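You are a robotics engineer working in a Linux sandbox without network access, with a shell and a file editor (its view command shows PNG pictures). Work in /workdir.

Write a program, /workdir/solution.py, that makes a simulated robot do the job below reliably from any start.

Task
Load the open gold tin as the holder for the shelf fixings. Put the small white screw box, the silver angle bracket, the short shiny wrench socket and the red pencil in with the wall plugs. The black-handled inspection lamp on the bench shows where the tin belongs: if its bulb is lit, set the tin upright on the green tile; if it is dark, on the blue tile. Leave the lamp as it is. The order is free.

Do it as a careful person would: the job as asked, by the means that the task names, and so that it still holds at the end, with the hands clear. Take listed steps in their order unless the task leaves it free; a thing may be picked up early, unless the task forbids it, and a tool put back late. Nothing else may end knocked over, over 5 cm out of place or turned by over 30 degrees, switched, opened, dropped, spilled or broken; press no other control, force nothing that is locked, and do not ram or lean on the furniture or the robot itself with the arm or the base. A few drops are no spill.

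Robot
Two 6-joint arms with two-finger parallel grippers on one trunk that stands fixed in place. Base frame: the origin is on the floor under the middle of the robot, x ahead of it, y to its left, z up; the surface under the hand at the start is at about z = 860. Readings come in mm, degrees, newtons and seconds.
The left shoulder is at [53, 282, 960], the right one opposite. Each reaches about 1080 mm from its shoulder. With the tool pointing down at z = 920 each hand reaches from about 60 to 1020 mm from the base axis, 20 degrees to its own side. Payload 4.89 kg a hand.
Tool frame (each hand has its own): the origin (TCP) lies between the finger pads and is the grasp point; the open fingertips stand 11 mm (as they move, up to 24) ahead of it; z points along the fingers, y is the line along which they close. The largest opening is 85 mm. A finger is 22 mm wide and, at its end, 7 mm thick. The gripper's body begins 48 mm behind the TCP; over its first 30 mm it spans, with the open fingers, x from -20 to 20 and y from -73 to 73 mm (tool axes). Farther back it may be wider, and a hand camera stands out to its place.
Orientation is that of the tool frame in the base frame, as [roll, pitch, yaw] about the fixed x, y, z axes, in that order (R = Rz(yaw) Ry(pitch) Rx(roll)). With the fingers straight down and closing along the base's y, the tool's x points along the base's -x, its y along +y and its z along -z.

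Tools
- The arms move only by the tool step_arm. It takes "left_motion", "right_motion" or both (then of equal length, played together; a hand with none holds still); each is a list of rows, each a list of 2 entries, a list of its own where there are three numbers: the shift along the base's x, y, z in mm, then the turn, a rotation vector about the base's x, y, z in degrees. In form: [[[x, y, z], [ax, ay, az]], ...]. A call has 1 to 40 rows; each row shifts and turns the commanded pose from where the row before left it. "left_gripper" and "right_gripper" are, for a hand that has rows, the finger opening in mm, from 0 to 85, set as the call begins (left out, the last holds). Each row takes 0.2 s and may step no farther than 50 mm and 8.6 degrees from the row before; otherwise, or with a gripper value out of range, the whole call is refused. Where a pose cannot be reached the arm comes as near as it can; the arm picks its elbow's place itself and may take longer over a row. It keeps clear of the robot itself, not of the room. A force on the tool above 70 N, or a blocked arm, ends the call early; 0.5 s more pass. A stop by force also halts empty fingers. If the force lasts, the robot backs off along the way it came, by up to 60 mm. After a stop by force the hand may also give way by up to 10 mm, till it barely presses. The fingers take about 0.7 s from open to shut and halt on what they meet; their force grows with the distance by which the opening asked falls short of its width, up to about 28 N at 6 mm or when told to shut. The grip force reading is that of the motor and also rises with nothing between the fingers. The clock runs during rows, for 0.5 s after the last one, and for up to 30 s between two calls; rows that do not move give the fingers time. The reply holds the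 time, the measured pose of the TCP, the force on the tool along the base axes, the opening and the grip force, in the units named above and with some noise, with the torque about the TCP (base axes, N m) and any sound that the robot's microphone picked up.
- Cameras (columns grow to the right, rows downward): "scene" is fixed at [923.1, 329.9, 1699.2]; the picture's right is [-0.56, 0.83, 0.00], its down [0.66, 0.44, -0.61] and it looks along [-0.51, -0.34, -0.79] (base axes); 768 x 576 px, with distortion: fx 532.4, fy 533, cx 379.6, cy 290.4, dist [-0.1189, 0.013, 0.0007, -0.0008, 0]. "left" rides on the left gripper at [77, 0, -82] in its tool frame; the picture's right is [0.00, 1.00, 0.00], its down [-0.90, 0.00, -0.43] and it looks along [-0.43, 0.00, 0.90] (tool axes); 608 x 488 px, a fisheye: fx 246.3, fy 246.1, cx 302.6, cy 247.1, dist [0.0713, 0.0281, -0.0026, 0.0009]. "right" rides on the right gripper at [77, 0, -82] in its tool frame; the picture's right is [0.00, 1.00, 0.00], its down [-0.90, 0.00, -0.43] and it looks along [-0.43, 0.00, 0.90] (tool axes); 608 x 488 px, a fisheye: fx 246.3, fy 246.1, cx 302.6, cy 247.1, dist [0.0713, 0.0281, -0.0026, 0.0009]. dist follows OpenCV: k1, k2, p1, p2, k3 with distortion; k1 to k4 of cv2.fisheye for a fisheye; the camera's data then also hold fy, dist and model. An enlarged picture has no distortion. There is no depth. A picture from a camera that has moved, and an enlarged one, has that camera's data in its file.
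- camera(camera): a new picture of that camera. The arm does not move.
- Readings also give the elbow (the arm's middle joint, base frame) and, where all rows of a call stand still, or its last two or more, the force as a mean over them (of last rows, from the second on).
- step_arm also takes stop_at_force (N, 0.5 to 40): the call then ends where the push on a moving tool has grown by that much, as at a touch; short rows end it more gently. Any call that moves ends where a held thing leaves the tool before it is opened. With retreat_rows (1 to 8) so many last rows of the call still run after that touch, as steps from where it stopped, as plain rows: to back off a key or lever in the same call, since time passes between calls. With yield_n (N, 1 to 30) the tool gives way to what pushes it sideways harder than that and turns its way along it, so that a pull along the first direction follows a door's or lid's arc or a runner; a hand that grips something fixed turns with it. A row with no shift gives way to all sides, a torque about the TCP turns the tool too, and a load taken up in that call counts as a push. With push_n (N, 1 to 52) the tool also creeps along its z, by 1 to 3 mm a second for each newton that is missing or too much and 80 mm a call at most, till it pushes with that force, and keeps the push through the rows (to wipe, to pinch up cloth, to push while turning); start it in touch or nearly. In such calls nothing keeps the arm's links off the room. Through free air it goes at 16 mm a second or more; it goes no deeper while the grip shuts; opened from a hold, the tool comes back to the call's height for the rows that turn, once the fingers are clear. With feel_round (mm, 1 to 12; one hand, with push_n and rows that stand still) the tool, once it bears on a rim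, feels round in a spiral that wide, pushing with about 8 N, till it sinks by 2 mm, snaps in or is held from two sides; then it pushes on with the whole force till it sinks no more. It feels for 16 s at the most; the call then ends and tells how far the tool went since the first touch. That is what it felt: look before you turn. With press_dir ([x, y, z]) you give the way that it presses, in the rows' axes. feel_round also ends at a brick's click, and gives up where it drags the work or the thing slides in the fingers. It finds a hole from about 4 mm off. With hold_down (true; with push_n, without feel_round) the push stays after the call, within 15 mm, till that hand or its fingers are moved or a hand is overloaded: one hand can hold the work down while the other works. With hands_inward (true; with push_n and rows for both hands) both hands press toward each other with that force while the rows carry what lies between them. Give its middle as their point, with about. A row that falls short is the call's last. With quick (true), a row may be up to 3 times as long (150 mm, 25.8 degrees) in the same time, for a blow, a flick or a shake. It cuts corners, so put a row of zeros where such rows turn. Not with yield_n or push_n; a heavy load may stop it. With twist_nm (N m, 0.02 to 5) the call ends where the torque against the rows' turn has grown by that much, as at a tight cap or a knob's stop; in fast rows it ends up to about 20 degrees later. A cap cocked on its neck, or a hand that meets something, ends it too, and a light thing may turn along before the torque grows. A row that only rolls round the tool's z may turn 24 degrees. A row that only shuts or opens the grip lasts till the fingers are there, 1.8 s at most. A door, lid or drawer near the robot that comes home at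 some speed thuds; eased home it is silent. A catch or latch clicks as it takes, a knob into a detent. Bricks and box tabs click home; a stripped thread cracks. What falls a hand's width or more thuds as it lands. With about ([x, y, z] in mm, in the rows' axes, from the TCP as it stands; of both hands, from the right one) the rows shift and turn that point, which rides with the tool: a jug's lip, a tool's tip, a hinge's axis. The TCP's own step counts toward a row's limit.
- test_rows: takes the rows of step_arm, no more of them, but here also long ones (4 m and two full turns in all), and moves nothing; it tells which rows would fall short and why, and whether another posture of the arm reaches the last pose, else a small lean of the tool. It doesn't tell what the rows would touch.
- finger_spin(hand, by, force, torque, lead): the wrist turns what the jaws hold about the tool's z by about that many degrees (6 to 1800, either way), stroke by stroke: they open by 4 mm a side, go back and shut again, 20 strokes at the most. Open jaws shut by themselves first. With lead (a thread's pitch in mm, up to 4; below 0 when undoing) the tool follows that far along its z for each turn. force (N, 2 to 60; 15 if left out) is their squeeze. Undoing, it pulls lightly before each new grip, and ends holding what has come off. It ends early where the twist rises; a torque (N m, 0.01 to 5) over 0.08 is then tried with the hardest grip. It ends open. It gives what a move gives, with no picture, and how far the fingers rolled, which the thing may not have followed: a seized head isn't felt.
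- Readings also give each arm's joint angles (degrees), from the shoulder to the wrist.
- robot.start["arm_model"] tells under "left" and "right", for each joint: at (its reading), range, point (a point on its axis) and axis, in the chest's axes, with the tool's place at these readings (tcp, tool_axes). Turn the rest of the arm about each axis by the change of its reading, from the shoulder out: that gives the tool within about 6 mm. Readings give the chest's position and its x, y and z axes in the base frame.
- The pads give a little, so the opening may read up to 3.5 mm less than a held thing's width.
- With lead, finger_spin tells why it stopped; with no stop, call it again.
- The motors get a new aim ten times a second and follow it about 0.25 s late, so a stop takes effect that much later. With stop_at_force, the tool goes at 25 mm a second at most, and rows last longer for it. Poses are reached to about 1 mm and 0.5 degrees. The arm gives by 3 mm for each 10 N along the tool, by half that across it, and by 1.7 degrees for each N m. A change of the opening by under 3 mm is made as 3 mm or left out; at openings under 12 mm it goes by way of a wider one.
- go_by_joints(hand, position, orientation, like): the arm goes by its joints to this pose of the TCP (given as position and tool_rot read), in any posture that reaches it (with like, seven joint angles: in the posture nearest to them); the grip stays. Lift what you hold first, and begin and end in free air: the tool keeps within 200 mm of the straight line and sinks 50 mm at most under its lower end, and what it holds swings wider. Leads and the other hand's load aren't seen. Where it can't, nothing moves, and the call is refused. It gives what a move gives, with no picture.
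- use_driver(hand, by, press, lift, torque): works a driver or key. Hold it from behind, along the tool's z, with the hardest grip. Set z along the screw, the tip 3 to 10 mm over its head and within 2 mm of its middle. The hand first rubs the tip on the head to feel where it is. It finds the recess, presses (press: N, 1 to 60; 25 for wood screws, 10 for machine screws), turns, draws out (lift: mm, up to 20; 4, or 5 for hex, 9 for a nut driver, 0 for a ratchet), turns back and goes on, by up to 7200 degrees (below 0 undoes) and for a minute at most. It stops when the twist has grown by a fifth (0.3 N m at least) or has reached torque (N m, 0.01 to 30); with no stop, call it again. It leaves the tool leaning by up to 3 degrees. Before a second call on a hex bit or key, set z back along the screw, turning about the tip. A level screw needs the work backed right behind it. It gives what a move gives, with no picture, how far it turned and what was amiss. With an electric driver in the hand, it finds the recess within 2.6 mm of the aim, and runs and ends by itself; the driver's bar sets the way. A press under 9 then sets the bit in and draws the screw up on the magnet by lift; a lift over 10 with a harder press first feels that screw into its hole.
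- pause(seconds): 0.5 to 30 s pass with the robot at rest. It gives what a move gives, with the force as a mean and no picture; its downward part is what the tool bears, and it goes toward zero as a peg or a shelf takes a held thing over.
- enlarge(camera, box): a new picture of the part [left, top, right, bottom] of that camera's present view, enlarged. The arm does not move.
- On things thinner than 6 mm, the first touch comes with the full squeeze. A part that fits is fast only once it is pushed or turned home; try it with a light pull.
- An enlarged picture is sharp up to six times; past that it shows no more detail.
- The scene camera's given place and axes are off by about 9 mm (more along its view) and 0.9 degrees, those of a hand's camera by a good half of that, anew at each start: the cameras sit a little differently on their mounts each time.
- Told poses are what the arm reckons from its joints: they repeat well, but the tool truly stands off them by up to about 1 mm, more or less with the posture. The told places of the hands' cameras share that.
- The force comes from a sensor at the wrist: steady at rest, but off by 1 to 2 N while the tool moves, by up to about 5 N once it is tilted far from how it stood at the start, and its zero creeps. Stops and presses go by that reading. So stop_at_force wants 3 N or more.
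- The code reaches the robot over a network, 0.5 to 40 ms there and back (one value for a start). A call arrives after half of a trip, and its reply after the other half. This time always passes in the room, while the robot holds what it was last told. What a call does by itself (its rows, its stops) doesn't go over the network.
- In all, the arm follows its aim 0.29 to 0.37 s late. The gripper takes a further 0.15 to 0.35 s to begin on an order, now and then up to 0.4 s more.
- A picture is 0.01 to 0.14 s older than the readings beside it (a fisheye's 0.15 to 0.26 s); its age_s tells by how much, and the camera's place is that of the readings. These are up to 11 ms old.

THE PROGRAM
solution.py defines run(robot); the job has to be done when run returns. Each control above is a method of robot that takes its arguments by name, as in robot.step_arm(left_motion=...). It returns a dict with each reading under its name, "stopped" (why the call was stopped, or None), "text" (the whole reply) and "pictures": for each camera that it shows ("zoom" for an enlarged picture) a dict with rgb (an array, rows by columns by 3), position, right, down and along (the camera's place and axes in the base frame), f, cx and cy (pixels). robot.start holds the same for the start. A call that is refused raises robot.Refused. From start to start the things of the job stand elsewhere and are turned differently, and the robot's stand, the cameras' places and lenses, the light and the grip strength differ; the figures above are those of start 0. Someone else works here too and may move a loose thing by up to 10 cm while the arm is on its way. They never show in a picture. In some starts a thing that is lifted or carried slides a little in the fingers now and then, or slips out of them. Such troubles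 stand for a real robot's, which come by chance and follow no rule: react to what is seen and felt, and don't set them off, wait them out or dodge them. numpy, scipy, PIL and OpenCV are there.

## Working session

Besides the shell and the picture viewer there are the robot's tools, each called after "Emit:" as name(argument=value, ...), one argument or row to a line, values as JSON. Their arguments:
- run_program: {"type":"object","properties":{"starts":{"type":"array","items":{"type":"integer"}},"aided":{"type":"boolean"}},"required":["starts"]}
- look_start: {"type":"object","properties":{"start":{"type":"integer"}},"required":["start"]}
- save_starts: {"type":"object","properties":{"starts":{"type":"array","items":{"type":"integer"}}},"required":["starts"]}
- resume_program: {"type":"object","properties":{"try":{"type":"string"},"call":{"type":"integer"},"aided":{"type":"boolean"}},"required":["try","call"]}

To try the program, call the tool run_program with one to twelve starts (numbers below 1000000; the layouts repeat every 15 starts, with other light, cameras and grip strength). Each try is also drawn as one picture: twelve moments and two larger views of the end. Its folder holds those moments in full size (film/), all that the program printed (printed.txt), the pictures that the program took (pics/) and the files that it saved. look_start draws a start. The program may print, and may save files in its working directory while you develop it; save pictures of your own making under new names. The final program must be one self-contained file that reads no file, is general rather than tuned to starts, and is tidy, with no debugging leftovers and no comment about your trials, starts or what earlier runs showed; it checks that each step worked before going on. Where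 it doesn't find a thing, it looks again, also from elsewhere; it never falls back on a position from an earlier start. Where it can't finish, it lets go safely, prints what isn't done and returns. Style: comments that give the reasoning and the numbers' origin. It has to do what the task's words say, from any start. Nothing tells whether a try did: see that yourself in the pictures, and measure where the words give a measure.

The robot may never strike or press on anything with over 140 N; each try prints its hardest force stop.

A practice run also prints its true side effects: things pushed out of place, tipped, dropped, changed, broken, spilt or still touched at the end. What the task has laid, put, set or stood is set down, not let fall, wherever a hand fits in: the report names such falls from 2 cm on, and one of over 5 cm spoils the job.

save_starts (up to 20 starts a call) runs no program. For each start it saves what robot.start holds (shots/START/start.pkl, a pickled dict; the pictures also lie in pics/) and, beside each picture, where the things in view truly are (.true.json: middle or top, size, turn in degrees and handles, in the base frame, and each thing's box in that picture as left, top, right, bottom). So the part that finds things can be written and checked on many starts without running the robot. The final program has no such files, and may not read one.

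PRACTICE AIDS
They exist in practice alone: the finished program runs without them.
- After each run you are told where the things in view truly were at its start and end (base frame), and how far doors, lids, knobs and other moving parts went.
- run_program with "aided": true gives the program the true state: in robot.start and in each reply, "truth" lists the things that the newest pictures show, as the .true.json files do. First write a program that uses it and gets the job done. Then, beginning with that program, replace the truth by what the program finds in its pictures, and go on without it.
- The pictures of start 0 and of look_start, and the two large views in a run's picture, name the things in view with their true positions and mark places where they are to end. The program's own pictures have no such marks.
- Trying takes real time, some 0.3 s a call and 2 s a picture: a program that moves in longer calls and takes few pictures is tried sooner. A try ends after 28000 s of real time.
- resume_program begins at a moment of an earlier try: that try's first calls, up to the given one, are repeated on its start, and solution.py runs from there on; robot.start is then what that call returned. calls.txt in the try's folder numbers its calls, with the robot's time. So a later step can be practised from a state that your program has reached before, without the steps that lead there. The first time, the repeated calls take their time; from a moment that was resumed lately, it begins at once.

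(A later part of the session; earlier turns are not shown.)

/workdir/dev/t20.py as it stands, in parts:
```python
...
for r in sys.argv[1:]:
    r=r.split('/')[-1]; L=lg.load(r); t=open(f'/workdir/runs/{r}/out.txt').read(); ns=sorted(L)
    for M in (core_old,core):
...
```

Emit:
run_program(
  starts=[302,304,305,307,308,310,311,312],
  aided=true,
)

```text
start 302: the program ran to its end; ended at 219 s after 126 calls; force stops 0; side effects: none; picture: runs/011_start302/film.png
truly, at the start (base frame, mm): screw box middle [265.0, 62.0, 886.0], turned -88.0 degrees; toffee tin middle [420.0, 10.0, 899.0], turned 180.0 degrees; angle bracket middle [495.0, -117.0, 880.0], turned 26.0 degrees; 20 mm wrench socket middle [285.0, 155.0, 878.0], turned 39.0 degrees; carpenter's pencil middle [436.0, 244.0, 863.0], turned 90.0 degrees; wall tile middle [310.0, -297.0, 863.0], turned -77.0 degrees; stud finder button middle [542.0, 290.0, 891.0], slid to -0.0 (shut 0.0, open 3.0); stud finder middle [550.0, 290.0, 874.0], turned -90.0 degrees; levelling wedge middle [560.0, 145.0, 868.0], turned -180.0 degrees; damp meter button middle [542.0, 390.0, 891.0], slid to -0.0 (shut 0.0, open 3.0); damp meter middle [546.0, 390.0, 874.0], turned -90.0 degrees; board screw 2 middle [770.0, 240.0, 932.0], slid to 0.0 (shut 0.0, open 20.0); board screw 3 middle [770.0, 180.0, 932.0], slid to 0.0 (shut 0.0, open 20.0); wall plug middle [439.0, 48.0, 868.0], turned 118.0 degrees; board screw 4 middle [770.0, 120.0, 932.0], slid to 0.0 (shut 0.0, open 20.0); wall plug middle [419.0, 38.0, 868.0], turned 118.0 degrees
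truly, at the end (base frame, mm): screw box middle [327.0, -279.0, 911.0], turned -72.0 degrees; toffee tin middle [310.0, -298.0, 906.0], turned 180.0 degrees; angle bracket middle [346.0, -340.0, 891.0], turned 14.0 degrees; 20 mm wrench socket middle [267.0, -311.0, 889.0], turned 68.0 degrees; carpenter's pencil middle [324.0, -303.0, 882.0], turned 71.0 degrees; wall tile middle [310.0, -297.0, 863.0], turned -77.0 degrees; laser measure button middle [542.0, 490.0, 891.0], slid to -0.0 (shut 0.0, open 3.0); battery pack middle [570.0, 670.0, 994.0], turned -90.0 degrees; damp meter button middle [542.0, 390.0, 891.0], slid to -0.0 (shut 0.0, open 3.0); wall tile middle [340.0, 380.0, 863.0], turned -180.0 degrees; laser measure middle [550.0, 490.0, 874.0], turned -90.0 degrees; wall plug middle [312.0, -335.0, 875.0], turned 116.0 degrees; sander switch middle [526.0, 670.0, 920.0], turned to -0.0 degrees (shut 0.0, open 50.0); damp meter middle [546.0, 390.0, 874.0], turned -90.0 degrees; wall plug middle [329.0, -317.0, 875.0], turned 123.0 degrees; wall plug middle [294.0, -336.0, 875.0], turned 118.0 degrees
truly, parts that move: stud finder button slides from 0 (shut) to 3 (open) mm: -0 at the start, -0 to -0 on the way, -0 at the end; damp meter button slides from 0 (shut) to 3 (open) mm: -0 at the start, -0 to -0 on the way, -0 at the end; board screw 2 slides from 0 (shut) to 20 (open) mm: 0 at the start, 0 to 0 on the way, 0 at the end; board screw 3 slides from 0 (shut) to 20 (open) mm: 0 at the start, 0 to 0 on the way, 0 at the end; board screw 4 slides from 0 (shut) to 20 (open) mm: 0 at the start, 0 to 0 on the way, 0 at the end; roller wheel turns from 0 (shut) to 360 (open) degrees: 0 at the start, 0 to 0 on the way, 0 at the end; battery release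 catch turns from 0 (shut) to 12 (open) degrees: -0 at the start, -0 to -0 on the way, -0 at the end; board screw 1 slides from 0 (shut) to 20 (open) mm: 0 at the start, 0 to 0 on the way, 0 at the end
The lamp is lit: the tin belongs on the green tile.
Done: the loaded tin stands on the green tile.

start 304: the program ran to its end; ended at 237 s after 135 calls; force stops 0; side effects: none; picture: runs/011_start304/film.png
truly, at the start (base frame, mm): screw box middle [496.0, 266.0, 886.0], turned 164.0 degrees; toffee tin middle [473.0, 51.0, 899.0], turned 37.0 degrees; angle bracket middle [330.0, -43.0, 880.0], turned -96.0 degrees; 20 mm wrench socket middle [343.0, 215.0, 878.0], turned 53.0 degrees; carpenter's pencil middle [805.0, 267.0, 863.0], turned 76.0 degrees; wall tile middle [427.0, -200.0, 863.0], turned 3.0 degrees; stud finder button middle [642.0, 340.0, 891.0], slid to -0.0 (shut 0.0, open 3.0); stud finder middle [650.0, 340.0, 874.0], turned -90.0 degrees; wall tile middle [440.0, 430.0, 863.0], turned 180.0 degrees; levelling wedge middle [660.0, 195.0, 868.0], turned 180.0 degrees; wall plug middle [463.0, 90.0, 868.0], turned -25.0 degrees; damp meter button middle [642.0, 440.0, 891.0], slid to -0.0 (shut 0.0, open 3.0); wall plug middle [509.0, 69.0, 868.0], turned -25.0 degrees; wall plug middle [454.0, 70.0, 868.0], turned -25.0 degrees; wall plug middle [500.0, 49.0, 868.0], turned -25.0 degrees; damp meter middle [646.0, 440.0, 874.0], turned -90.0 degrees
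truly, at the end (base frame, mm): screw box middle [405.0, -242.0, 906.0], turned -132.0 degrees; toffee tin middle [427.0, -200.0, 906.0], turned 38.0 degrees; angle bracket middle [486.0, -209.0, 894.0], turned -68.0 degrees; 20 mm wrench socket middle [392.0, -164.0, 892.0], turned 18.0 degrees; carpenter's pencil middle [434.0, -196.0, 888.0], turned 78.0 degrees; wall tile middle [427.0, -200.0, 863.0], turned 3.0 degrees; wall tile middle [440.0, 430.0, 863.0], turned 180.0 degrees; damp meter button middle [642.0, 440.0, 891.0], slid to -0.0 (shut 0.0, open 3.0); laser measure button middle [642.0, 540.0, 891.0], slid to -0.0 (shut 0.0, open 3.0); roller wheel middle [585.0, -630.0, 881.0], turned to 0.0 degrees (shut 0.0, open 360.0); wall plug middle [444.0, -243.0, 875.0], turned -35.0 degrees; battery release catch middle [670.0, 680.0, 996.0], turned to -0.0 degrees (shut 0.0, open 12.0); damp meter middle [646.0, 440.0, 874.0], turned -90.0 degrees; laser measure middle [650.0, 540.0, 874.0], turned -90.0 degrees; wall plug middle [389.0, -220.0, 875.0], turned -24.0 degrees; stud finder button middle [642.0, 340.0, 891.0], slid to -0.0 (shut 0.0, open 3.0)
truly, parts that move: stud finder button slides from 0 (shut) to 3 (open) mm: -0 at the start, -0 to -0 on the way, -0 at the end; damp meter button slides from 0 (shut) to 3 (open) mm: -0 at the start, -0 to -0 on the way, -0 at the end; roller wheel turns from 0 (shut) to 360 (open) degrees: 0 at the start, 0 to 0 on the way, 0 at the end; board screw 4 slides from 0 (shut) to 20 (open) mm: 0 at the start, 0 to 0 on the way, 0 at the end; board screw 3 slides from 0 (shut) to 20 (open) mm: 0 at the start, 0 to 0 on the way, 0 at the end; board screw 2 slides from 0 (shut) to 20 (open) mm: 0 at the start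, 0 to 0 on the way, 0 at the end; board screw 1 slides from 0 (shut) to 20 (open) mm: 0 at the start, 0 to 0 on the way, 0 at the end; laser measure button slides from 0 (shut) to 3 (open) mm: -0 at the start, -0 to -0 on the way, -0 at the end
The lamp is lit: the tin belongs on the green tile.
screw box: it slipped out of the fingers.
screw box: it is not in the tin.
Done: the loaded tin stands on the green tile.

start 305: the program ran to its end; ended at 556 s after 325 calls; force stops 0; side effects: hand lamp tipped; bracket on the floor; driver was pushed out of place; hand lamp was pushed out of place; pencil was dropped, not set down; hand lamp was to be left alone; picture: runs/011_start305/film.png
truly, at the start (base frame, mm): screw box middle [488.0, -15.0, 886.0], turned 57.0 degrees; toffee tin middle [322.0, -78.0, 899.0], turned 93.0 degrees; angle bracket middle [301.0, -367.0, 880.0], turned 27.0 degrees; 20 mm wrench socket middle [381.0, 86.0, 878.0], turned -159.0 degrees; carpenter's pencil middle [434.0, 214.0, 863.0], turned -173.0 degrees; wall tile middle [490.0, -270.0, 863.0], turned -180.0 degrees; stud finder button middle [592.0, 240.0, 891.0], slid to -0.0 (shut 0.0, open 3.0); levelling wedge middle [610.0, 95.0, 868.0], turned -180.0 degrees; stud finder middle [600.0, 240.0, 874.0], turned -90.0 degrees; wall tile middle [390.0, 330.0, 863.0], turned -180.0 degrees; damp meter button middle [592.0, 340.0, 891.0], slid to -0.0 (shut 0.0, open 3.0); wall plug middle [327.0, -38.0, 868.0], turned 31.0 degrees; wall plug middle [338.0, -57.0, 868.0], turned 31.0 degrees; damp meter middle [596.0, 340.0, 874.0], turned -90.0 degrees; wall plug middle [350.0, -76.0, 868.0], turned 31.0 degrees; small vinyl tile middle [616.0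, -470.0, 867.0], turned -176.0 degrees
truly, at the end (base frame, mm): screw box middle [472.0, -227.0, 908.0], turned 94.0 degrees; toffee tin middle [490.0, -270.0, 906.0], turned 93.0 degrees; 20 mm wrench socket middle [509.0, -301.0, 883.0], turned -147.0 degrees; carpenter's pencil middle [476.0, -253.0, 878.0], turned -144.0 degrees; wall tile middle [490.0, -270.0, 863.0], turned -180.0 degrees; battery release catch middle [620.0, 580.0, 996.0], turned to -0.0 degrees (shut 0.0, open 12.0); battery pack middle [620.0, 620.0, 994.0], turned -90.0 degrees; sander switch middle [576.0, 620.0, 920.0], turned to -0.0 degrees (shut 0.0, open 50.0); wall tile middle [390.0, 330.0, 863.0], turned -180.0 degrees; laser measure button middle [592.0, 440.0, 891.0], slid to -0.0 (shut 0.0, open 3.0); wall plug middle [479.0, -316.0, 875.0], turned 31.0 degrees; wall plug middle [475.0, -293.0, 875.0], turned 31.0 degrees; laser measure middle [600.0, 440.0, 874.0], turned -90.0 degrees; wall plug middle [466.0, -279.0, 875.0], turned 40.0 degrees; damp meter button middle [592.0, 340.0, 891.0], slid to -0.0 (shut 0.0, open 3.0); small vinyl tile middle [616.0, -470.0, 867.0], turned -176.0 degrees
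truly, parts that move: stud finder button slides from 0 (shut) to 3 (open) mm: -0 at the start, -0 to -0 on the way, -0 at the end; damp meter button slides from 0 (shut) to 3 (open) mm: -0 at the start, -0 to -0 on the way, -0 at the end; roller wheel turns from 0 (shut) to 360 (open) degrees: 0 at the start, 0 to 0 on the way, 0 at the end; board screw 2 slides from 0 (shut) to 20 (open) mm: 0 at the start, 0 to 0 on the way, 0 at the end; board screw 3 slides from 0 (shut) to 20 (open) mm: 0 at the start, 0 to 0 on the way, 0 at the end; board screw 1 slides from 0 (shut) to 20 (open) mm: 0 at the start, 0 to 0 on the way, 0 at the end; board screw 4 slides from 0 (shut) to 20 (open) mm: 0 at the start, 0 to 0 on the way, 0 at the end; battery release catch turns from 0 (shut) to 12 (open) degrees: -0 at the start, -0 to -0 on the way, -0 at the end
The lamp is lit: the tin belongs on the green tile.
pencil: it slipped out of the fingers.
bracket: it slipped out of the fingers.
bracket: it is not in the tin.
bracket: the left arm could not get there.
bracket: the left arm could not get there.
bracket: it is not where it was.
bracket: it is not where it was.
bracket: the fingers did not close on it.
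bracket: the fingers did not close on it.
bracket: the fingers did not close on it.
bracket: the bracket is not to be seen.
socket: it slipped out of the fingers.
socket: it is not in the tin.
bracket: the bracket is not to be seen.
Not done: the bracket is not in the tin.

start 307: the program ran to its end; ended at 259 s after 145 calls; force stops 0; side effects: none; picture: runs/011_start307/film.png
truly, at the start (base frame, mm): screw box middle [467.0, 273.0, 886.0], turned -31.0 degrees; toffee tin middle [330.0, 105.0, 899.0], turned -103.0 degrees; angle bracket middle [330.0, -158.0, 880.0], turned 140.0 degrees; 20 mm wrench socket middle [332.0, 295.0, 878.0], turned 81.0 degrees; carpenter's pencil middle [755.0, 172.0, 863.0], turned 102.0 degrees; wall tile middle [454.0, -172.0, 863.0], turned 179.0 degrees; damp meter button middle [592.0, 440.0, 891.0], slid to -0.0 (shut 0.0, open 3.0); stud finder button middle [592.0, 340.0, 891.0], slid to -0.0 (shut 0.0, open 3.0); damp meter middle [596.0, 440.0, 874.0], turned -90.0 degrees; stud finder middle [600.0, 340.0, 874.0], turned -90.0 degrees; laser measure button middle [592.0, 540.0, 891.0], slid to -0.0 (shut 0.0, open 3.0); wall tile middle [390.0, 430.0, 863.0], turned 180.0 degrees; laser measure middle [600.0, 540.0, 874.0], turned -90.0 degrees; battery release catch middle [620.0, 680.0, 996.0], turned to -0.0 degrees (shut 0.0, open 12.0); wall plug middle [362.0, 81.0, 868.0], turned -165.0 degrees; wall plug middle [314.0, 68.0, 868.0], turned -165.0 degrees
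truly, at the end (base frame, mm): screw box middle [443.0, -125.0, 906.0], turned -94.0 degrees; toffee tin middle [453.0, -172.0, 906.0], turned -101.0 degrees; angle bracket middle [416.0, -225.0, 889.0], turned -152.0 degrees; 20 mm wrench socket middle [508.0, -184.0, 892.0], turned 106.0 degrees; carpenter's pencil middle [432.0, -176.0, 886.0], turned 110.0 degrees; wall tile middle [454.0, -172.0, 863.0], turned 179.0 degrees; wall tile middle [390.0, 430.0, 863.0], turned 180.0 degrees; damp meter button middle [592.0, 440.0, 891.0], slid to -0.0 (shut 0.0, open 3.0); laser measure button middle [592.0, 540.0, 891.0], slid to -0.0 (shut 0.0, open 3.0); battery release catch middle [620.0, 680.0, 996.0], turned to -0.0 degrees (shut 0.0, open 12.0); roller wheel middle [535.0, -630.0, 881.0], turned to 0.0 degrees (shut 0.0, open 360.0); damp meter middle [596.0, 440.0, 874.0], turned -90.0 degrees; laser measure middle [600.0, 540.0, 874.0], turned -90.0 degrees; stud finder button middle [592.0, 340.0, 891.0], slid to -0.0 (shut 0.0, open 3.0); battery pack middle [620.0, 720.0, 994.0], turned -90.0 degrees; small vinyl tile middle [616.0, -370.0, 867.0], turned -176.0 degrees
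truly, parts that move: damp meter button slides from 0 (shut) to 3 (open) mm: -0 at the start, -0 to -0 on the way, -0 at the end; stud finder button slides from 0 (shut) to 3 (open) mm: -0 at the start, -0 to -0 on the way, -0 at the end; laser measure button slides from 0 (shut) to 3 (open) mm: -0 at the start, -0 to -0 on the way, -0 at the end; battery release catch turns from 0 (shut) to 12 (open) degrees: -0 at the start, -0 to -0 on the way, -0 at the end; roller wheel turns from 0 (shut) to 360 (open) degrees: 0 at the start, 0 to 0 on the way, 0 at the end; board screw 4 slides from 0 (shut) to 20 (open) mm: 0 at the start, 0 to 0 on the way, 0 at the end; board screw 3 slides from 0 (shut) to 20 (open) mm: 0 at the start, 0 to 0 on the way, 0 at the end; board screw 2 slides from 0 (shut) to 20 (open) mm: 0 at the start, 0 to 0 on the way, 0 at the end
The lamp is lit: the tin belongs on the green tile.
pencil: the fingers did not close on it.
Done: the loaded tin stands on the green tile.

start 308: the program ran to its end; ended at 241 s after 137 calls; force stops 0; side effects: none; picture: runs/011_start308/film.png
truly, at the start (base frame, mm): screw box middle [412.0, 217.0, 886.0], turned -49.0 degrees; toffee tin middle [532.0, -14.0, 899.0], turned 67.0 degrees; angle bracket middle [474.0, -335.0, 880.0], turned 5.0 degrees; 20 mm wrench socket middle [353.0, -19.0, 878.0], turned 67.0 degrees; carpenter's pencil middle [771.0, 208.0, 863.0], turned -77.0 degrees; wall tile middle [540.0, -220.0, 863.0], turned 180.0 degrees; stud finder button middle [642.0, 290.0, 891.0], slid to -0.0 (shut 0.0, open 3.0); levelling wedge middle [660.0, 145.0, 868.0], turned 180.0 degrees; wall plug middle [554.0, 19.0, 868.0], turned 5.0 degrees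; wall plug middle [504.0, 15.0, 868.0], turned 5.0 degrees; wall plug middle [556.0, -2.0, 868.0], turned 5.0 degrees; stud finder middle [650.0, 290.0, 874.0], turned -90.0 degrees; wall plug middle [506.0, -7.0, 868.0], turned 5.0 degrees; wall plug middle [558.0, -24.0, 868.0], turned 5.0 degrees; wall plug middle [508.0, -29.0, 868.0], turned 5.0 degrees; wall plug middle [560.0, -46.0, 868.0], turned 5.0 degrees
truly, at the end (base frame, mm): screw box middle [503.0, -235.0, 904.0], turned 23.0 degrees; toffee tin middle [539.0, -221.0, 906.0], turned 68.0 degrees; angle bracket middle [572.0, -173.0, 886.0], turned 40.0 degrees; 20 mm wrench socket middle [590.0, -226.0, 892.0], turned 70.0 degrees; carpenter's pencil middle [539.0, -222.0, 882.0], turned -67.0 degrees; wall tile middle [540.0, -220.0, 863.0], turned 180.0 degrees; wall tile middle [440.0, 380.0, 863.0], turned 180.0 degrees; battery gauge button middle [615.0, 690.0, 985.0], slid to -0.0 (shut 0.0, open 3.0); battery release catch middle [670.0, 630.0, 996.0], turned to -0.0 degrees (shut 0.0, open 12.0); laser measure button middle [642.0, 490.0, 891.0], slid to -0.0 (shut 0.0, open 3.0); battery pack middle [670.0, 670.0, 994.0], turned -90.0 degrees; damp meter button middle [642.0, 390.0, 891.0], slid to -0.0 (shut 0.0, open 3.0); wall plug middle [517.0, -258.0, 875.0], turned 6.0 degrees; laser measure middle [650.0, 490.0, 874.0], turned -90.0 degrees; sander switch middle [626.0, 670.0, 920.0], turned to -0.0 degrees (shut 0.0, open 50.0); damp meter middle [646.0, 390.0, 874.0], turned -90.0 degrees
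truly, parts that move: stud finder button slides from 0 (shut) to 3 (open) mm: -0 at the start, -0 to -0 on the way, -0 at the end; board screw 3 slides from 0 (shut) to 20 (open) mm: 0 at the start, 0 to 0 on the way, 0 at the end; board screw 2 slides from 0 (shut) to 20 (open) mm: 0 at the start, 0 to 0 on the way, 0 at the end; board screw 4 slides from 0 (shut) to 20 (open) mm: 0 at the start, 0 to 0 on the way, 0 at the end; board screw 1 slides from 0 (shut) to 20 (open) mm: 0 at the start, 0 to 0 on the way, 0 at the end; damp meter button slides from 0 (shut) to 3 (open) mm: -0 at the start, -0 to -0 on the way, -0 at the end; battery release catch turns from 0 (shut) to 12 (open) degrees: -0 at the start, -0 to -0 on the way, -0 at the end; laser measure button slides from 0 (shut) to 3 (open) mm: -0 at the start, -0 to -0 on the way, -0 at the end
The lamp is lit: the tin belongs on the green tile.
socket: it slipped out of the fingers.
socket: it is not in the tin.
Done: the loaded tin stands on the green tile.

start 310: the program ran to its end; ended at 245 s after 135 calls; force stops 0; side effects: none; picture: runs/011_start310/film.png
truly, at the start (base frame, mm): screw box middle [310.0, 78.0, 886.0], turned -155.0 degrees; toffee tin middle [481.0, 15.0, 899.0], turned -12.0 degrees; angle bracket middle [396.0, -127.0, 880.0], turned 53.0 degrees; 20 mm wrench socket middle [458.0, 226.0, 878.0], turned -19.0 degrees; carpenter's pencil middle [726.0, 295.0, 863.0], turned -94.0 degrees; wall tile middle [331.0, -278.0, 863.0], turned -61.0 degrees; stud finder button middle [592.0, 290.0, 891.0], slid to -0.0 (shut 0.0, open 3.0); stud finder middle [600.0, 290.0, 874.0], turned -90.0 degrees; damp meter button middle [592.0, 390.0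, 891.0], slid to -0.0 (shut 0.0, open 3.0); inspection lamp middle [820.0, -240.0, 989.0], turned -180.0 degrees; damp meter middle [596.0, 390.0, 874.0], turned -90.0 degrees; thread tape middle [690.0, -220.0, 868.0], turned -180.0 degrees; wall plug middle [476.0, -12.0, 868.0], turned -74.0 degrees; wall plug middle [497.0, -6.0, 868.0], turned -74.0 degrees; levelling wedge middle [610.0, 145.0, 868.0], turned -180.0 degrees; wall plug middle [455.0, -19.0, 868.0], turned -74.0 degrees
truly, at the end (base frame, mm): screw box middle [335.0, -317.0, 909.0], turned 152.0 degrees; toffee tin middle [332.0, -277.0, 906.0], turned -9.0 degrees; angle bracket middle [384.0, -255.0, 891.0], turned 20.0 degrees; 20 mm wrench socket middle [284.0, -281.0, 892.0], turned 44.0 degrees; carpenter's pencil middle [329.0, -280.0, 882.0], turned -59.0 degrees; wall tile middle [331.0, -278.0, 863.0], turned -61.0 degrees; wall tile middle [390.0, 380.0, 863.0], turned -180.0 degrees; laser measure button middle [592.0, 490.0, 891.0], slid to -0.0 (shut 0.0, open 3.0); battery pack middle [620.0, 670.0, 994.0], turned -90.0 degrees; damp meter button middle [592.0, 390.0, 891.0], slid to -0.0 (shut 0.0, open 3.0); wall plug middle [349.0, -297.0, 875.0], turned -71.0 degrees; wall plug middle [370.0, -290.0, 875.0], turned -71.0 degrees; wall plug middle [307.0, -311.0, 875.0], turned -71.0 degrees; laser measure middle [600.0, 490.0, 874.0], turned -90.0 degrees; damp meter middle [596.0, 390.0, 874.0], turned -90.0 degrees; small vinyl tile middle [616.0, -420.0, 867.0], turned -176.0 degrees
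truly, parts that move: stud finder button slides from 0 (shut) to 3 (open) mm: -0 at the start, -0 to -0 on the way, -0 at the end; damp meter button slides from 0 (shut) to 3 (open) mm: -0 at the start, -0 to -0 on the way, -0 at the end; roller wheel turns from 0 (shut) to 360 (open) degrees: 0 at the start, 0 to 0 on the way, 0 at the end; board screw 3 slides from 0 (shut) to 20 (open) mm: 0 at the start, 0 to 0 on the way, 0 at the end; board screw 2 slides from 0 (shut) to 20 (open) mm: 0 at the start, 0 to 0 on the way, 0 at the end; board screw 4 slides from 0 (shut) to 20 (open) mm: 0 at the start, 0 to 0 on the way, 0 at the end; board screw 1 slides from 0 (shut) to 20 (open) mm: 0 at the start, 0 to 0 on the way, 0 at the end; board screw 7 slides from 0 (shut) to 20 (open) mm: 20 at the start, 20 to 20 on the way, 20 at the end
The lamp is lit: the tin belongs on the green tile.
screw box: it is not where it was.
Done: the loaded tin stands on the green tile.

start 311: the program ran to its end; ended at 224 s after 124 calls; force stops 0; side effects: none; picture: runs/011_start311/film.png
truly, at the start (base frame, mm): screw box middle [328.0, 225.0, 886.0], turned -54.0 degrees; toffee tin middle [450.0, 65.0, 899.0], turned -18.0 degrees; angle bracket middle [260.0, -186.0, 880.0], turned 105.0 degrees; 20 mm wrench socket middle [275.0, 335.0, 878.0], turned 134.0 degrees; carpenter's pencil middle [704.0, 247.0, 863.0], turned 17.0 degrees; wall tile middle [400.0, -165.0, 863.0], turned -173.0 degrees; wall plug middle [464.0, 42.0, 868.0], turned -80.0 degrees; wall plug middle [442.0, 38.0, 868.0], turned -80.0 degrees; wall plug middle [485.0, 46.0, 868.0], turned -80.0 degrees; wall plug middle [420.0, 34.0, 868.0], turned -80.0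 degrees; stud finder button middle [592.0, 340.0, 891.0], slid to -0.0 (shut 0.0, open 3.0); wall plug middle [455.0, 91.0, 868.0], turned -80.0 degrees; wall plug middle [433.0, 87.0, 868.0], turned -80.0 degrees; wall plug middle [477.0, 95.0, 868.0], turned -80.0 degrees; wall plug middle [412.0, 84.0, 868.0], turned -80.0 degrees; damp meter button middle [592.0, 440.0, 891.0], slid to -0.0 (shut 0.0, open 3.0)
truly, at the end (base frame, mm): screw box middle [437.0, -160.0, 905.0], turned -6.0 degrees; toffee tin middle [395.0, -164.0, 906.0], turned -18.0 degrees; angle bracket middle [379.0, -114.0, 886.0], turned 116.0 degrees; 20 mm wrench socket middle [398.0, -214.0, 892.0], turned 111.0 degrees; carpenter's pencil middle [391.0, -159.0, 883.0], turned 23.0 degrees; wall tile middle [400.0, -165.0, 863.0], turned -173.0 degrees; wall tile middle [390.0, 430.0, 863.0], turned 180.0 degrees; damp meter button middle [592.0, 440.0, 891.0], slid to -0.0 (shut 0.0, open 3.0); laser measure button middle [592.0, 540.0, 891.0], slid to -0.0 (shut 0.0, open 3.0); roller wheel middle [535.0, -630.0, 881.0], turned to 0.0 degrees (shut 0.0, open 360.0); damp meter middle [596.0, 440.0, 874.0], turned -90.0 degrees; laser measure middle [600.0, 540.0, 874.0], turned -90.0 degrees; stud finder button middle [592.0, 340.0, 891.0], slid to -0.0 (shut 0.0, open 3.0); small vinyl tile middle [616.0, -370.0, 867.0], turned -176.0 degrees; stud finder middle [600.0, 340.0, 874.0], turned -90.0 degrees; small vinyl tile middle [618.0, -370.0, 864.0], turned -178.0 degrees
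truly, parts that move: stud finder button slides from 0 (shut) to 3 (open) mm: -0 at the start, -0 to -0 on the way, -0 at the end; damp meter button slides from 0 (shut) to 3 (open) mm: -0 at the start, -0 to -0 on the way, -0 at the end; roller wheel turns from 0 (shut) to 360 (open) degrees: 0 at the start, 0 to 0 on the way, 0 at the end; laser measure button slides from 0 (shut) to 3 (open) mm: -0 at the start, -0 to -0 on the way, -0 at the end; board screw 4 slides from 0 (shut) to 20 (open) mm: 0 at the start, 0 to 0 on the way, 0 at the end; board screw 3 slides from 0 (shut) to 20 (open) mm: 0 at the start, 0 to 0 on the way, 0 at the end; board screw 2 slides from 0 (shut) to 20 (open) mm: 0 at the start, 0 to 0 on the way, 0 at the end; board screw 1 slides from 0 (shut) to 20 (open) mm: 0 at the start, 0 to 0 on the way, 0 at the end
The lamp is lit: the tin belongs on the green tile.
Done: the loaded tin stands on the green tile.

start 312: the program ran to its end; ended at 258 s after 140 calls; force stops 0; side effects: none; picture: runs/011_start312/film.png
truly, at the start (base frame, mm): screw box middle [464.0, 183.0, 886.0], turned -143.0 degrees; toffee tin middle [486.0, -79.0, 899.0], turned -2.0 degrees; angle bracket middle [335.0, -208.0, 880.0], turned 108.0 degrees; 20 mm wrench socket middle [289.0, 77.0, 878.0], turned -96.0 degrees; carpenter's pencil middle [694.0, 187.0, 863.0], turned -103.0 degrees; wall tile middle [355.0, -339.0, 863.0], turned -2.0 degrees; stud finder button middle [592.0, 290.0, 891.0], slid to -0.0 (shut 0.0, open 3.0); stud finder middle [600.0, 290.0, 874.0], turned -90.0 degrees; levelling wedge middle [610.0, 145.0, 868.0], turned 180.0 degrees; damp meter button middle [592.0, 390.0, 891.0],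 slid to -0.0 (shut 0.0, open 3.0); wall plug middle [466.0, -117.0, 868.0], turned -64.0 degrees; damp meter middle [596.0, 390.0, 874.0], turned -90.0 degrees; wall plug middle [486.0, -107.0, 868.0], turned -64.0 degrees; wall plug middle [506.0, -97.0, 868.0], turned -64.0 degrees; wall plug middle [444.0, -72.0, 868.0], turned -64.0 degrees; wall plug middle [464.0, -62.0, 868.0], turned -64.0 degrees
truly, at the end (base frame, mm): screw box middle [376.0, -322.0, 911.0], turned 135.0 degrees; toffee tin middle [355.0, -339.0, 906.0], turned -1.0 degrees; angle bracket middle [311.0, -295.0, 895.0], turned 133.0 degrees; 20 mm wrench socket middle [370.0, -387.0, 892.0], turned -161.0 degrees; carpenter's pencil middle [354.0, -340.0, 882.0], turned -135.0 degrees; wall tile middle [355.0, -339.0, 863.0], turned -2.0 degrees; wall plug middle [335.0, -377.0, 875.0], turned -63.0 degrees; wall plug middle [355.0, -367.0, 875.0], turned -63.0 degrees; wall plug middle [374.0, -357.0, 875.0], turned -63.0 degrees; wall tile middle [390.0, 380.0, 863.0], turned 180.0 degrees; wall plug middle [394.0, -347.0, 875.0], turned -63.0 degrees; battery release catch middle [620.0, 630.0, 996.0], turned to -0.0 degrees (shut 0.0, open 12.0); laser measure button middle [592.0, 490.0, 891.0], slid to -0.0 (shut 0.0, open 3.0); wall plug middle [332.0, -323.0, 875.0], turned -63.0 degrees; wall plug middle [312.0, -332.0, 875.0], turned -63.0 degrees; wall plug middle [352.0, -313.0, 875.0], turned -63.0 degrees
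truly, parts that move: stud finder button slides from 0 (shut) to 3 (open) mm: -0 at the start, -0 to -0 on the way, -0 at the end; damp meter button slides from 0 (shut) to 3 (open) mm: -0 at the start, -0 to -0 on the way, -0 at the end; roller wheel turns from 0 (shut) to 360 (open) degrees: 0 at the start, 0 to 0 on the way, 0 at the end; board screw 3 slides from 0 (shut) to 20 (open) mm: 0 at the start, 0 to 0 on the way, 0 at the end; board screw 4 slides from 0 (shut) to 20 (open) mm: 0 at the start, 0 to 0 on the way, 0 at the end; board screw 2 slides from 0 (shut) to 20 (open) mm: 0 at the start, 0 to 0 on the way, 0 at the end; board screw 1 slides from 0 (shut) to 20 (open) mm: 0 at the start, 0 to 0 on the way, 0 at the end; board screw 7 slides from 0 (shut) to 20 (open) mm: 20 at the start, 20 to 20 on the way, 20 at the end
The lamp is lit: the tin belongs on the green tile.
pencil: the fingers did not close on it.
Done: the loaded tin stands on the green tile.
```

```bash
cd /workdir/runs/011_start305; ls; sed -n '/plan_grasp(<pencil/,$p' out.txt | cut -c1-210 | grep -v " pic " | head -110
```

```text
calls.txt
film
film.png
log.pkl
out.txt
pics
printed.txt
solution.py
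  plan_grasp(<pencil 434,214 y7 l0 s0.98 E0.6/0/t0>) -> G(434,214 h7 z26 o30) 0s
    #31 57s l 434.5,215.3 z149.8 h7 F[0.0, -0.2, 0.1] w50.5 g0   
    #32 60s l 434.4,214.3 z115.0 h7 F[0.2, 0.1, 0.4] w50.5 g0   
  refine in reach_down <pencil 433,214 y7 l0 s0.98 E1.3/0/t0> shift 1.7
    #34 61s l 434.4,214.4 z115.0 h7 F[0.5, 0.3, 0.2] w30.4 g0   
    #35 66s l 433.9,214.4 z26.1 h7 F[-0.2, -0.1, 0.3] w30.4 g0   
    #36 67s l 433.9,214.4 z26.0 h7 F[0.1, -0.2, 0.6] w14.1 g28   
    #37 69s l 433.9,214.1 z129.6 h7 F[0.3, -0.2, 0.0] w14.1 g27   pencil[0, 0, -23] y-173 t1
  plan_place(<pencil 0,0 y0 l-26 s0.98 E483.9/-7/t1>) -> [322,-78 48.5] 0s
    #38 72s l 320.7,-77.3 z129.9 h48 F[-0.4, 0.7, -0.3] w0.0 g20 LEFT  pencil[-13, 15, -119] y-144 t89
pencil: it slipped out of the fingers.
    #39 73s l 320.5,-77.4 z184.9 h48 F[-0.1, 0.2, -0.5] w0.0 g20   
    #40 77s l 399.5,480.4 z290.5 h-0 F[0.2, -0.2, -0.8] w0.0 g20   
    #41 80s r 398.6,-78.3 z184.3 h0 F[-0.1, -0.2, 0.3] w85.1 g0   
  sightings(tin) -> [<tin 322,-78 y4 l0 s0.86 E0.4/1/t0>] 0s
  newcomer(.) -> 305,-64 0s
    #43 82s r 398.6,-76.8 z185.4 h0 F[0.2, 0.1, 0.1] w85.1 g0   
  sightings(pencil) -> [] 0s
    #45 84s r 333.5,-369.1 z184.6 h0 F[-0.3, 0.2, 0.3] w85.1 g0   
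  sightings(bracket) -> [<bracket 302,-368 y27 l0 s0.70 E1.2/0/t0> <bracket 259,-519 y269 l0 s0.32 E157.7/-118/t0>] 0s
  sightings(bracket) -> [<bracket 303,-367 y27 l0 s0.79 E1.7/-0/t0>] 0s
  sightings(socket) -> [] 0s
  plan_grasp(<bracket 303,-367 y27 l0 s0.79 E1.7/-0/t0>) -> G(289,-373 h27 z38 o42) 0s
    #48 86s r 289.1,-373.4 z150.6 h27 F[0.2, 0.3, 0.1] w50.5 g0   
    #49 89s r 289.1,-373.9 z114.5 h27 F[-0.4, 0.1, 0.6] w50.2 g0   
  refine in reach_down <bracket 301,-367 y27 l0 s0.57 E0.5/-0/t0> shift 2.0
    #51 90s r 289.0,-373.9 z114.5 h27 F[-0.2, -0.1, 0.4] w42.2 g0   
    #52 94s r 288.5,-372.7 z38.4 h27 F[0.2, 0.2, 0.4] w42.2 g0   
    #53 96s r 288.5,-372.7 z38.4 h27 F[0.3, 0.2, 0.8] w17.9 g28   
    #54 97s r 288.4,-372.8 z149.5 h27 F[0.2, -0.3, 0.0] w0.0 g23 LEFT  bracke[-99, -78, -276] y-174 t95
bracket: it slipped out of the fingers.
bracket: it is not in the tin.
    #55 98s r 288.5,-372.8 z184.6 h27 F[0.1, 0.2, -0.3] w0.0 g23  thud bracke[320, -218, -1016] y121 t14
    #56 100s r 320.2,-372.7 z185.0 h-0 F[-0.5, 0.1, 0.4] w85.1 g0   bracke[598, -583, 20] y119 t0
  sightings(bracket) -> [<bracket(-90, 0) 430,-328 y-0 l7 s0.38 E305.5/-119/t0> <bracket 257,-519 y269 l0 s0.35 E346.5/150/t0> <bracket(-90, 0) 268,-420 y270 l0 s0.34 E368.0/151/t0>] 0s
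    #58 102s r 462.5,-327.8 z184.7 h-0 F[-0.3, 0.1, -0.2] w85.1 g0   
  sightings(bracket) -> [] 0s
    #60 105s r 399.7,-479.8 z291.2 h0 F[0.4, 0.6, 0.0] w85.1 g0   
    #61 108s l 719.3,139.9 z268.9 h-0 F[-0.1, 0.0, -0.1] w85.1 g0   
    #63 111s l 450.1,161.2 z270.7 h-0 F[0.4, 0.1, 0.1] w85.1 g0   
    #65 114s l 530.4,159.6 z220.6 h80 F[-0.2, -0.2, 0.2] w85.1 g0   
    #67 120s l 530.4,10.1 z220.6 h-80 F[0.3, 0.3, 0.2] w85.1 g0   
    #69 123s l 399.9,479.6 z289.6 h0 F[0.3, -0.4, -0.3] w85.1 g0   
    #70 126s r 600.4,-269.1 z300.1 h-0 F[-0.2, 0.0, 0.0] w85.1 g0   
    #72 128s r 409.4,-290.5 z270.0 h0 F[0.4, 0.4, 0.5] w85.1 g0   
    #74 131s r 460.4,-339.8 z220.5 h-80 F[-0.1, 0.4, 0.6] w85.1 g0   
    #76 137s r 460.2,-170.5 z220.8 h80 F[0.3, -0.3, 0.1] w85.1 g0   
  sightings(tin) -> [<tin 321,-78 y6 l0 s0.57 E1.0/3/t0>] 1s
  sightings(bracket) -> [<bracket(-90, 0) 782,409 y-0 l0 s0.35 E1008.6/-119/t0>] 2s
    #78 143s r 399.7,-479.8 z289.8 h0 F[0.0, 0.4, -0.1] w85.1 g0   
    #79 146s l 814.5,408.0 z184.2 h0 F[0.2, 0.2, 0.4] w85.1 g0   
  sightings(bracket) -> [<bracket 710,437 y0 l0 s0.60 E1026.5/-119/t0> <bracket(-90, 0) 796,281 y267 l0 s0.46 E886.5/148/t0> <bracket(-90, 0) 635,347 y180 l0 s0.37 E931.1/61/t0>] 0s
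    #81 148s l 742.0,438.4 z185.3 h0 F[0.7, 0.8, 0.2] w85.1 g0   
  sightings(bracket) -> [] 0s
    #83 150s l 828.6,281.5 z191.9 h0 F[-1.2, 5.8, 12.1] w85.5 g0   
bracket: the left arm could not get there.
    #84 153s l 398.9,478.3 z282.7 h-0 F[0.3, 0.6, -0.2] w85.1 g0   
bracket: the left arm could not get there.
    #85 155s r 320.6,-373.0 z184.9 h0 F[0.4, 0.1, 0.7] w85.1 g0   
  sightings(bracket) -> [<bracket(-90, 0) 431,-328 y-0 l7 s0.38 E305.0/-119/t0> <bracket 259,-519 y272 l0 s0.30 E345.2/153/t0> <bracket(-90, 0) 431,-228 y270 l7 s0.29 E391.8/151/t0>] 0s
    #87 157s r 463.6,-326.7 z184.8 h0 F[-0.1, 0.3, 0.4] w85.1 g0   
  sightings(bracket) -> [<bracket(-90, 0) 395,-295 y91 l0 s0.40 E352.2/-28/t0>] 0s
  sightings(bracket) -> [<bracket(-90, 0) 395,-257 y91 l0 s0.52 E384.3/-28/t0> <bracket(-90, 0) 395,-311 y91 l0 s0.44 E339.3/-28/t0>] 0s
  sightings(socket) -> [] 0s
  plan_grasp(<bracket(-90, 0) 395,-257 y91 l0 s0.52 E384.3/-28/t0>) -> G(392,-276 h1 z27 o26) 0s
    #90 159s r 391.5,-275.8 z150.5 h0 F[0.2, -0.1, 0.8] w50.5 g0   
    #91 162s r 391.9,-276.0 z114.6 h0 F[0.0, 0.2, 0.7] w50.5 g0   
  refine in reach_down <bracket(-90, 0) 391,-251 y87 l0 s0.17 E391.7/-32/t0> shift 8.1
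bracket: it is not where it was.
    #93 163s r 391.4,-276.0 z185.6 h0 F[0.3, 0.3, 0.0] w50.5 g0   
    #94 164s r 427.3,-256.2 z184.2 h0 F[0.2, 0.3, -0.1] w85.1 g0   
  sightings(bracket) -> [<bracket(-90, 0) 431,-219 y270 l7 s0.40 E400.5/151/t0> <bracket 282,-160 y5 l0 s0.37 E527.6/-114/t0> <bracket 273,-372 y231 l0 s0.28 E387.8/112/t0>] 0s
  sightings(bracket) -> [<bracket(-90, 0) 431,-220 y271 l7 s0.46 E399.5/152/t0>] 0s
  sightings(socket) -> [] 0s
  plan_grasp(<bracket(-90, 0) 431,-220 y271 l7 s0.46 E399.5/152/t0>) -> G(433,-202 h1 z34 o26) 0s
    #97 167s r 432.7,-202.0 z150.8 h0 F[0.3, -0.2, 0.6] w50.5 g0   
    #98 169s r 433.3,-201.6 z114.8 h1 F[0.1, 0.3, 0.7] w50.5 g0   
  refine in reach_down <bracket(-90, 0) 432,-215 y270 l7 s0.50 E403.5/151/t0> shift 5.8
bracket: it is not where it was.
    #100 171s r 433.1,-201.6 z184.8 h1 F[0.6, 0.0, -0.7] w50.5 g0   
    #101 172s r 462.8,-220.5 z185.0 h-0 F[0.0, -0.1, -0.2] w85.1 g0   
  sightings(bracket) -> [<bracket(-90, 0) 431,-215 y268 l7 s0.44 E404.2/149/t0> <bracket(0, 135) 278,-162 y2 l0 s0.42 E529.4/63/t0> <bracket(-90, 0) 535,-216 y178 l7 s0.41 E372.2/59/t0>] 0s
  sightings(bracket) -> [<bracket(-90, 0) 431,-213 y270 l7 s0.59 E406.2/151/t0> <bracket(-90, 0) 395,-270 y180 l0 s0.44 E373.3/61/t0> <bracket 481,-205 y179 l7 s0.39 E395.7/60/t0>] 0s
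  sightings(socket) -> [] 0s
  plan_grasp(<bracket(-90, 0) 431,-213 y270 l7 s0.59 E406.2/151/t0>) -> G(413,-216 h90 z34 o26) 0s
    #104 177s r 412.3,-215.2 z150.2 h90 F[0.6, 0.3, 0.3] w50.5 g0   
    #105 179s r 412.5,-215.8 z114.8 h90 F[0.4, 0.3, 0.2] w50.5 g0   
  refine in reach_down <bracket(-90, 0) 432,-213 y268 l7 s0.37 E405.7/149/t0> shift 1.7
    #107 180s r 412.4,-215.7 z114.8 h90 F[0.0, 0.3, 0.4] w26.2 g0   
    #108 185s r 412.5,-215.5 z33.6 h90 F[0.8, 0.3, 0.6] w26.2 g0   
    #109 186s r 412.5,-215.5 z33.7 h90 F[0.0, 0.3, 0.6] w0.0 g21   
    #110 188s r 412.5,-215.5 z33.7 h90 F[0.3, 0.1, 0.8] w27.0 g0   
bracket: the fingers did not close on it.
    #111 189s r 412.5,-216.1 z184.8 h90 F[0.2, 0.4, -0.2] w27.0 g0   
    #112 193s r 463.4,-211.3 z185.3 h0 F[-0.2, 0.2, -0.2] w85.1 g0   
  sightings(bracket) -> [<bracket(-90, 0) 431,-215 y270 l7 s0.46 E404.1/151/t0> <bracket(-90, 0) 535,-216 y180 l7 s0.41 E372.3/61/t0> <bracket(0, 135) 491,-205 y0 l7 s0.41 E393.1/61/t0>] 0s
  sightings(bracket) -> [<bracket(-90, 0) 431,-213 y270 l7 s0.61 E405.4/151/t0> <bracket(-90, 0) 395,-259 y180 l0 s0.43 E382.5/61/t0> <bracket 481,-205 y178 l7 s0.40 E395.7/59/t0>] 0s
  sightings(socket) -> [] 0s
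  plan_grasp(<bracket(-90, 0) 431,-213 y270 l7 s0.61 E405.4/151/t0>) -> G(412,-217 h-90 z34 o26) 0s
    #115 197s r 412.7,-216.2 z150.6 h-90 F[0.9, 0.3, 0.1] w50.5 g0   
    #116 200s r 412.5,-216.9 z115.0 h-90 F[0.4, 0.7, 0.3] w50.5 g0   
  refine in reach_down <bracket(-90, 0) 435,-213 y269 l7 s0.36 E404.4/150/t0> shift 3.8
    #118 201s r 412.3,-216.7 z114.5 h-90 F[0.3, 0.6, 0.7] w26.2 g0   
    #119 206s r 412.7,-216.8 z35.0 h-90 F[0.4, 0.0, 0.6] w26.2 g0   
    #120 207s r 412.7,-216.8 z35.0 h-90 F[0.4, 0.3, 0.7] w0.0 g21   
    #121 208s r 412.7,-216.8 z35.0 h-90 F[0.2, -0.1, 1.1] w27.0 g0   
bracket: the fingers did not close on it.
    #122 210s r 411.9,-217.0 z184.3 h-90 F[0.4, -0.1, -0.1] w27.0 g0   
    #123 214s r 464.1,-213.5 z185.7 h-0 F[0.1, 0.5, 0.3] w85.1 g0   
  sightings(bracket) -> [<bracket(-90, 0) 433,-215 y269 l7 s0.43 E403.7/150/t0> <bracket(-90, 0) 533,-216 y180 l7 s0.41 E373.0/61/t0> <bracket(0, 135) 482,-205 y-2 l7 s0.38 E395.4/59/t0>] 0s
```

```bash
cd /workdir/runs; for f in */out.txt; do grep -H -B2 -A3 "LEFT" $f | grep "#" | grep -v " pic " | sed 's|/out.txt||; s/F\[[^]]*\]//' | cut -c1-150; done | awk '{print} /LEFT/{n++} END{print n}'
```

```text
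008_start7-    #58 125s l 467.5,272.5 z42.4 h-31  w77.9 g0   
008_start7-    #59 128s l 467.5,272.6 z42.4 h-31  w59.9 g28   
008_start7:    #60 129s l 466.9,272.8 z142.4 h-31  w8.8 g1 LEFT  
008_start7-    #61 130s l 467.2,272.7 z185.2 h-31  w0.0 g23   
008_start7-    #62 132s l 399.6,480.3 z289.7 h0  w0.0 g22   
008_start7-    #94 194s l 331.9,294.9 z39.7 h-17  w44.5 g0   
008_start7-    #95 196s l 331.9,294.9 z39.7 h-17  w25.6 g28   
008_start7:    #96 197s l 332.0,295.0 z144.9 h-17  w0.0 g20 LEFT  socket[7, 31, -133] y168 t90
008_start7-    #97 198s l 331.7,294.9 z184.5 h-17  w0.0 g21   
008_start7-    #98 200s l 400.5,480.5 z290.3 h-0  w0.0 g20   
008_start7-    #149 311s r 410.0,86.2 z72.4 h77  w21.2 g0   
008_start7-    #150 312s r 409.9,86.2 z72.5 h77  w2.9 g24   
008_start7:    #151 313s r 411.5,86.2 z117.1 h77  w0.0 g22 LEFT  
008_start7-    #152 314s r 411.5,86.2 z184.2 h77  w0.0 g21   
008_start7-    #153 318s r 406.6,104.8 z186.2 h-0  w85.1 g0   
008_start7-    #164 335s r 413.9,86.4 z72.1 h77  w2.9 g24   
008_start7-    #165 337s r 414.8,87.8 z117.2 h77  w3.2 g24   tin[-79, 19, -35] y-103 t1
008_start7:    #166 338s r 467.0,-35.1 z117.3 h77  w0.0 g21 LEFT  tin[-84, 52, -78] y-104 t0
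008_start7-    #167 339s r 467.1,-35.5 z184.7 h77  w0.0 g21   
008_start7-    #168 343s r 462.2,-16.5 z184.9 h0  w84.8 g0   
010_start12-    #72 140s r 288.5,76.8 z39.8 h-12  w50.0 g0   
010_start12-    #73 142s r 288.5,76.8 z39.8 h-12  w25.9 g22   
010_start12:    #74 143s r 289.0,77.1 z140.1 h-12  w0.0 g16 LEFT  socket[17, -27, -128] y-149 t90
010_start12-    #75 144s r 288.7,76.7 z185.4 h-12  w0.0 g16   
011_start304-    #86 158s l 495.9,266.7 z43.0 h-15  w85.3 g0   
011_start304-    #87 161s l 496.1,266.7 z43.1 h-15  w60.1 g36   
011_start304:    #88 162s l 496.0,266.9 z156.4 h-15  w18.7 g2 LEFT  screw [499, 269, 886] y167 t0
011_start304-    #89 163s l 495.6,267.0 z184.9 h-15  w0.0 g25   
011_start305-    #37 69s l 433.9,214.1 z129.6 h7  w14.1 g27   pencil[0, 0, -23] y-173 t1
011_start305:    #38 72s l 320.7,-77.3 z129.9 h48  w0.0 g20 LEFT  pencil[-13, 15, -119] y-144 t89
011_start305-    #39 73s l 320.5,-77.4 z184.9 h48  w0.0 g20   
011_start305-    #40 77s l 399.5,480.4 z290.5 h-0  w0.0 g20   
011_start305-    #52 94s r 288.5,-372.7 z38.4 h27  w42.2 g0   
011_start305-    #53 96s r 288.5,-372.7 z38.4 h27  w17.9 g28   
011_start305:    #54 97s r 288.4,-372.8 z149.5 h27  w0.0 g23 LEFT  bracke[-99, -78, -276] y-174 t95
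011_start305-    #55 98s r 288.5,-372.8 z184.6 h27  w0.0 g23  thud bracke[320, -218, -1016] y121 t14
011_start305-    #213 354s l 381.2,86.8 z39.3 h-17  w50.5 g0   
011_start305-    #214 356s l 381.1,86.8 z39.5 h-17  w25.5 g28   
011_start305:    #215 357s l 381.0,86.8 z144.6 h-17  w0.0 g22 LEFT  socket[-11, -29, -133] y160 t90
011_start305-    #216 358s l 380.9,86.8 z184.6 h-17  w0.0 g22   
011_start308-    #70 130s r 353.2,-19.3 z40.0 h3  w49.9 g0   
011_start308-    #71 132s r 353.1,-19.4 z40.0 h3  w24.0 g35   
011_start308:    #72 134s r 352.8,-19.5 z140.7 h3  w0.0 g28 LEFT  socket[0, 4, -123] y72 t0
011_start308-    #73 134s r 352.6,-20.1 z185.4 h3  w0.0 g28   
10
```

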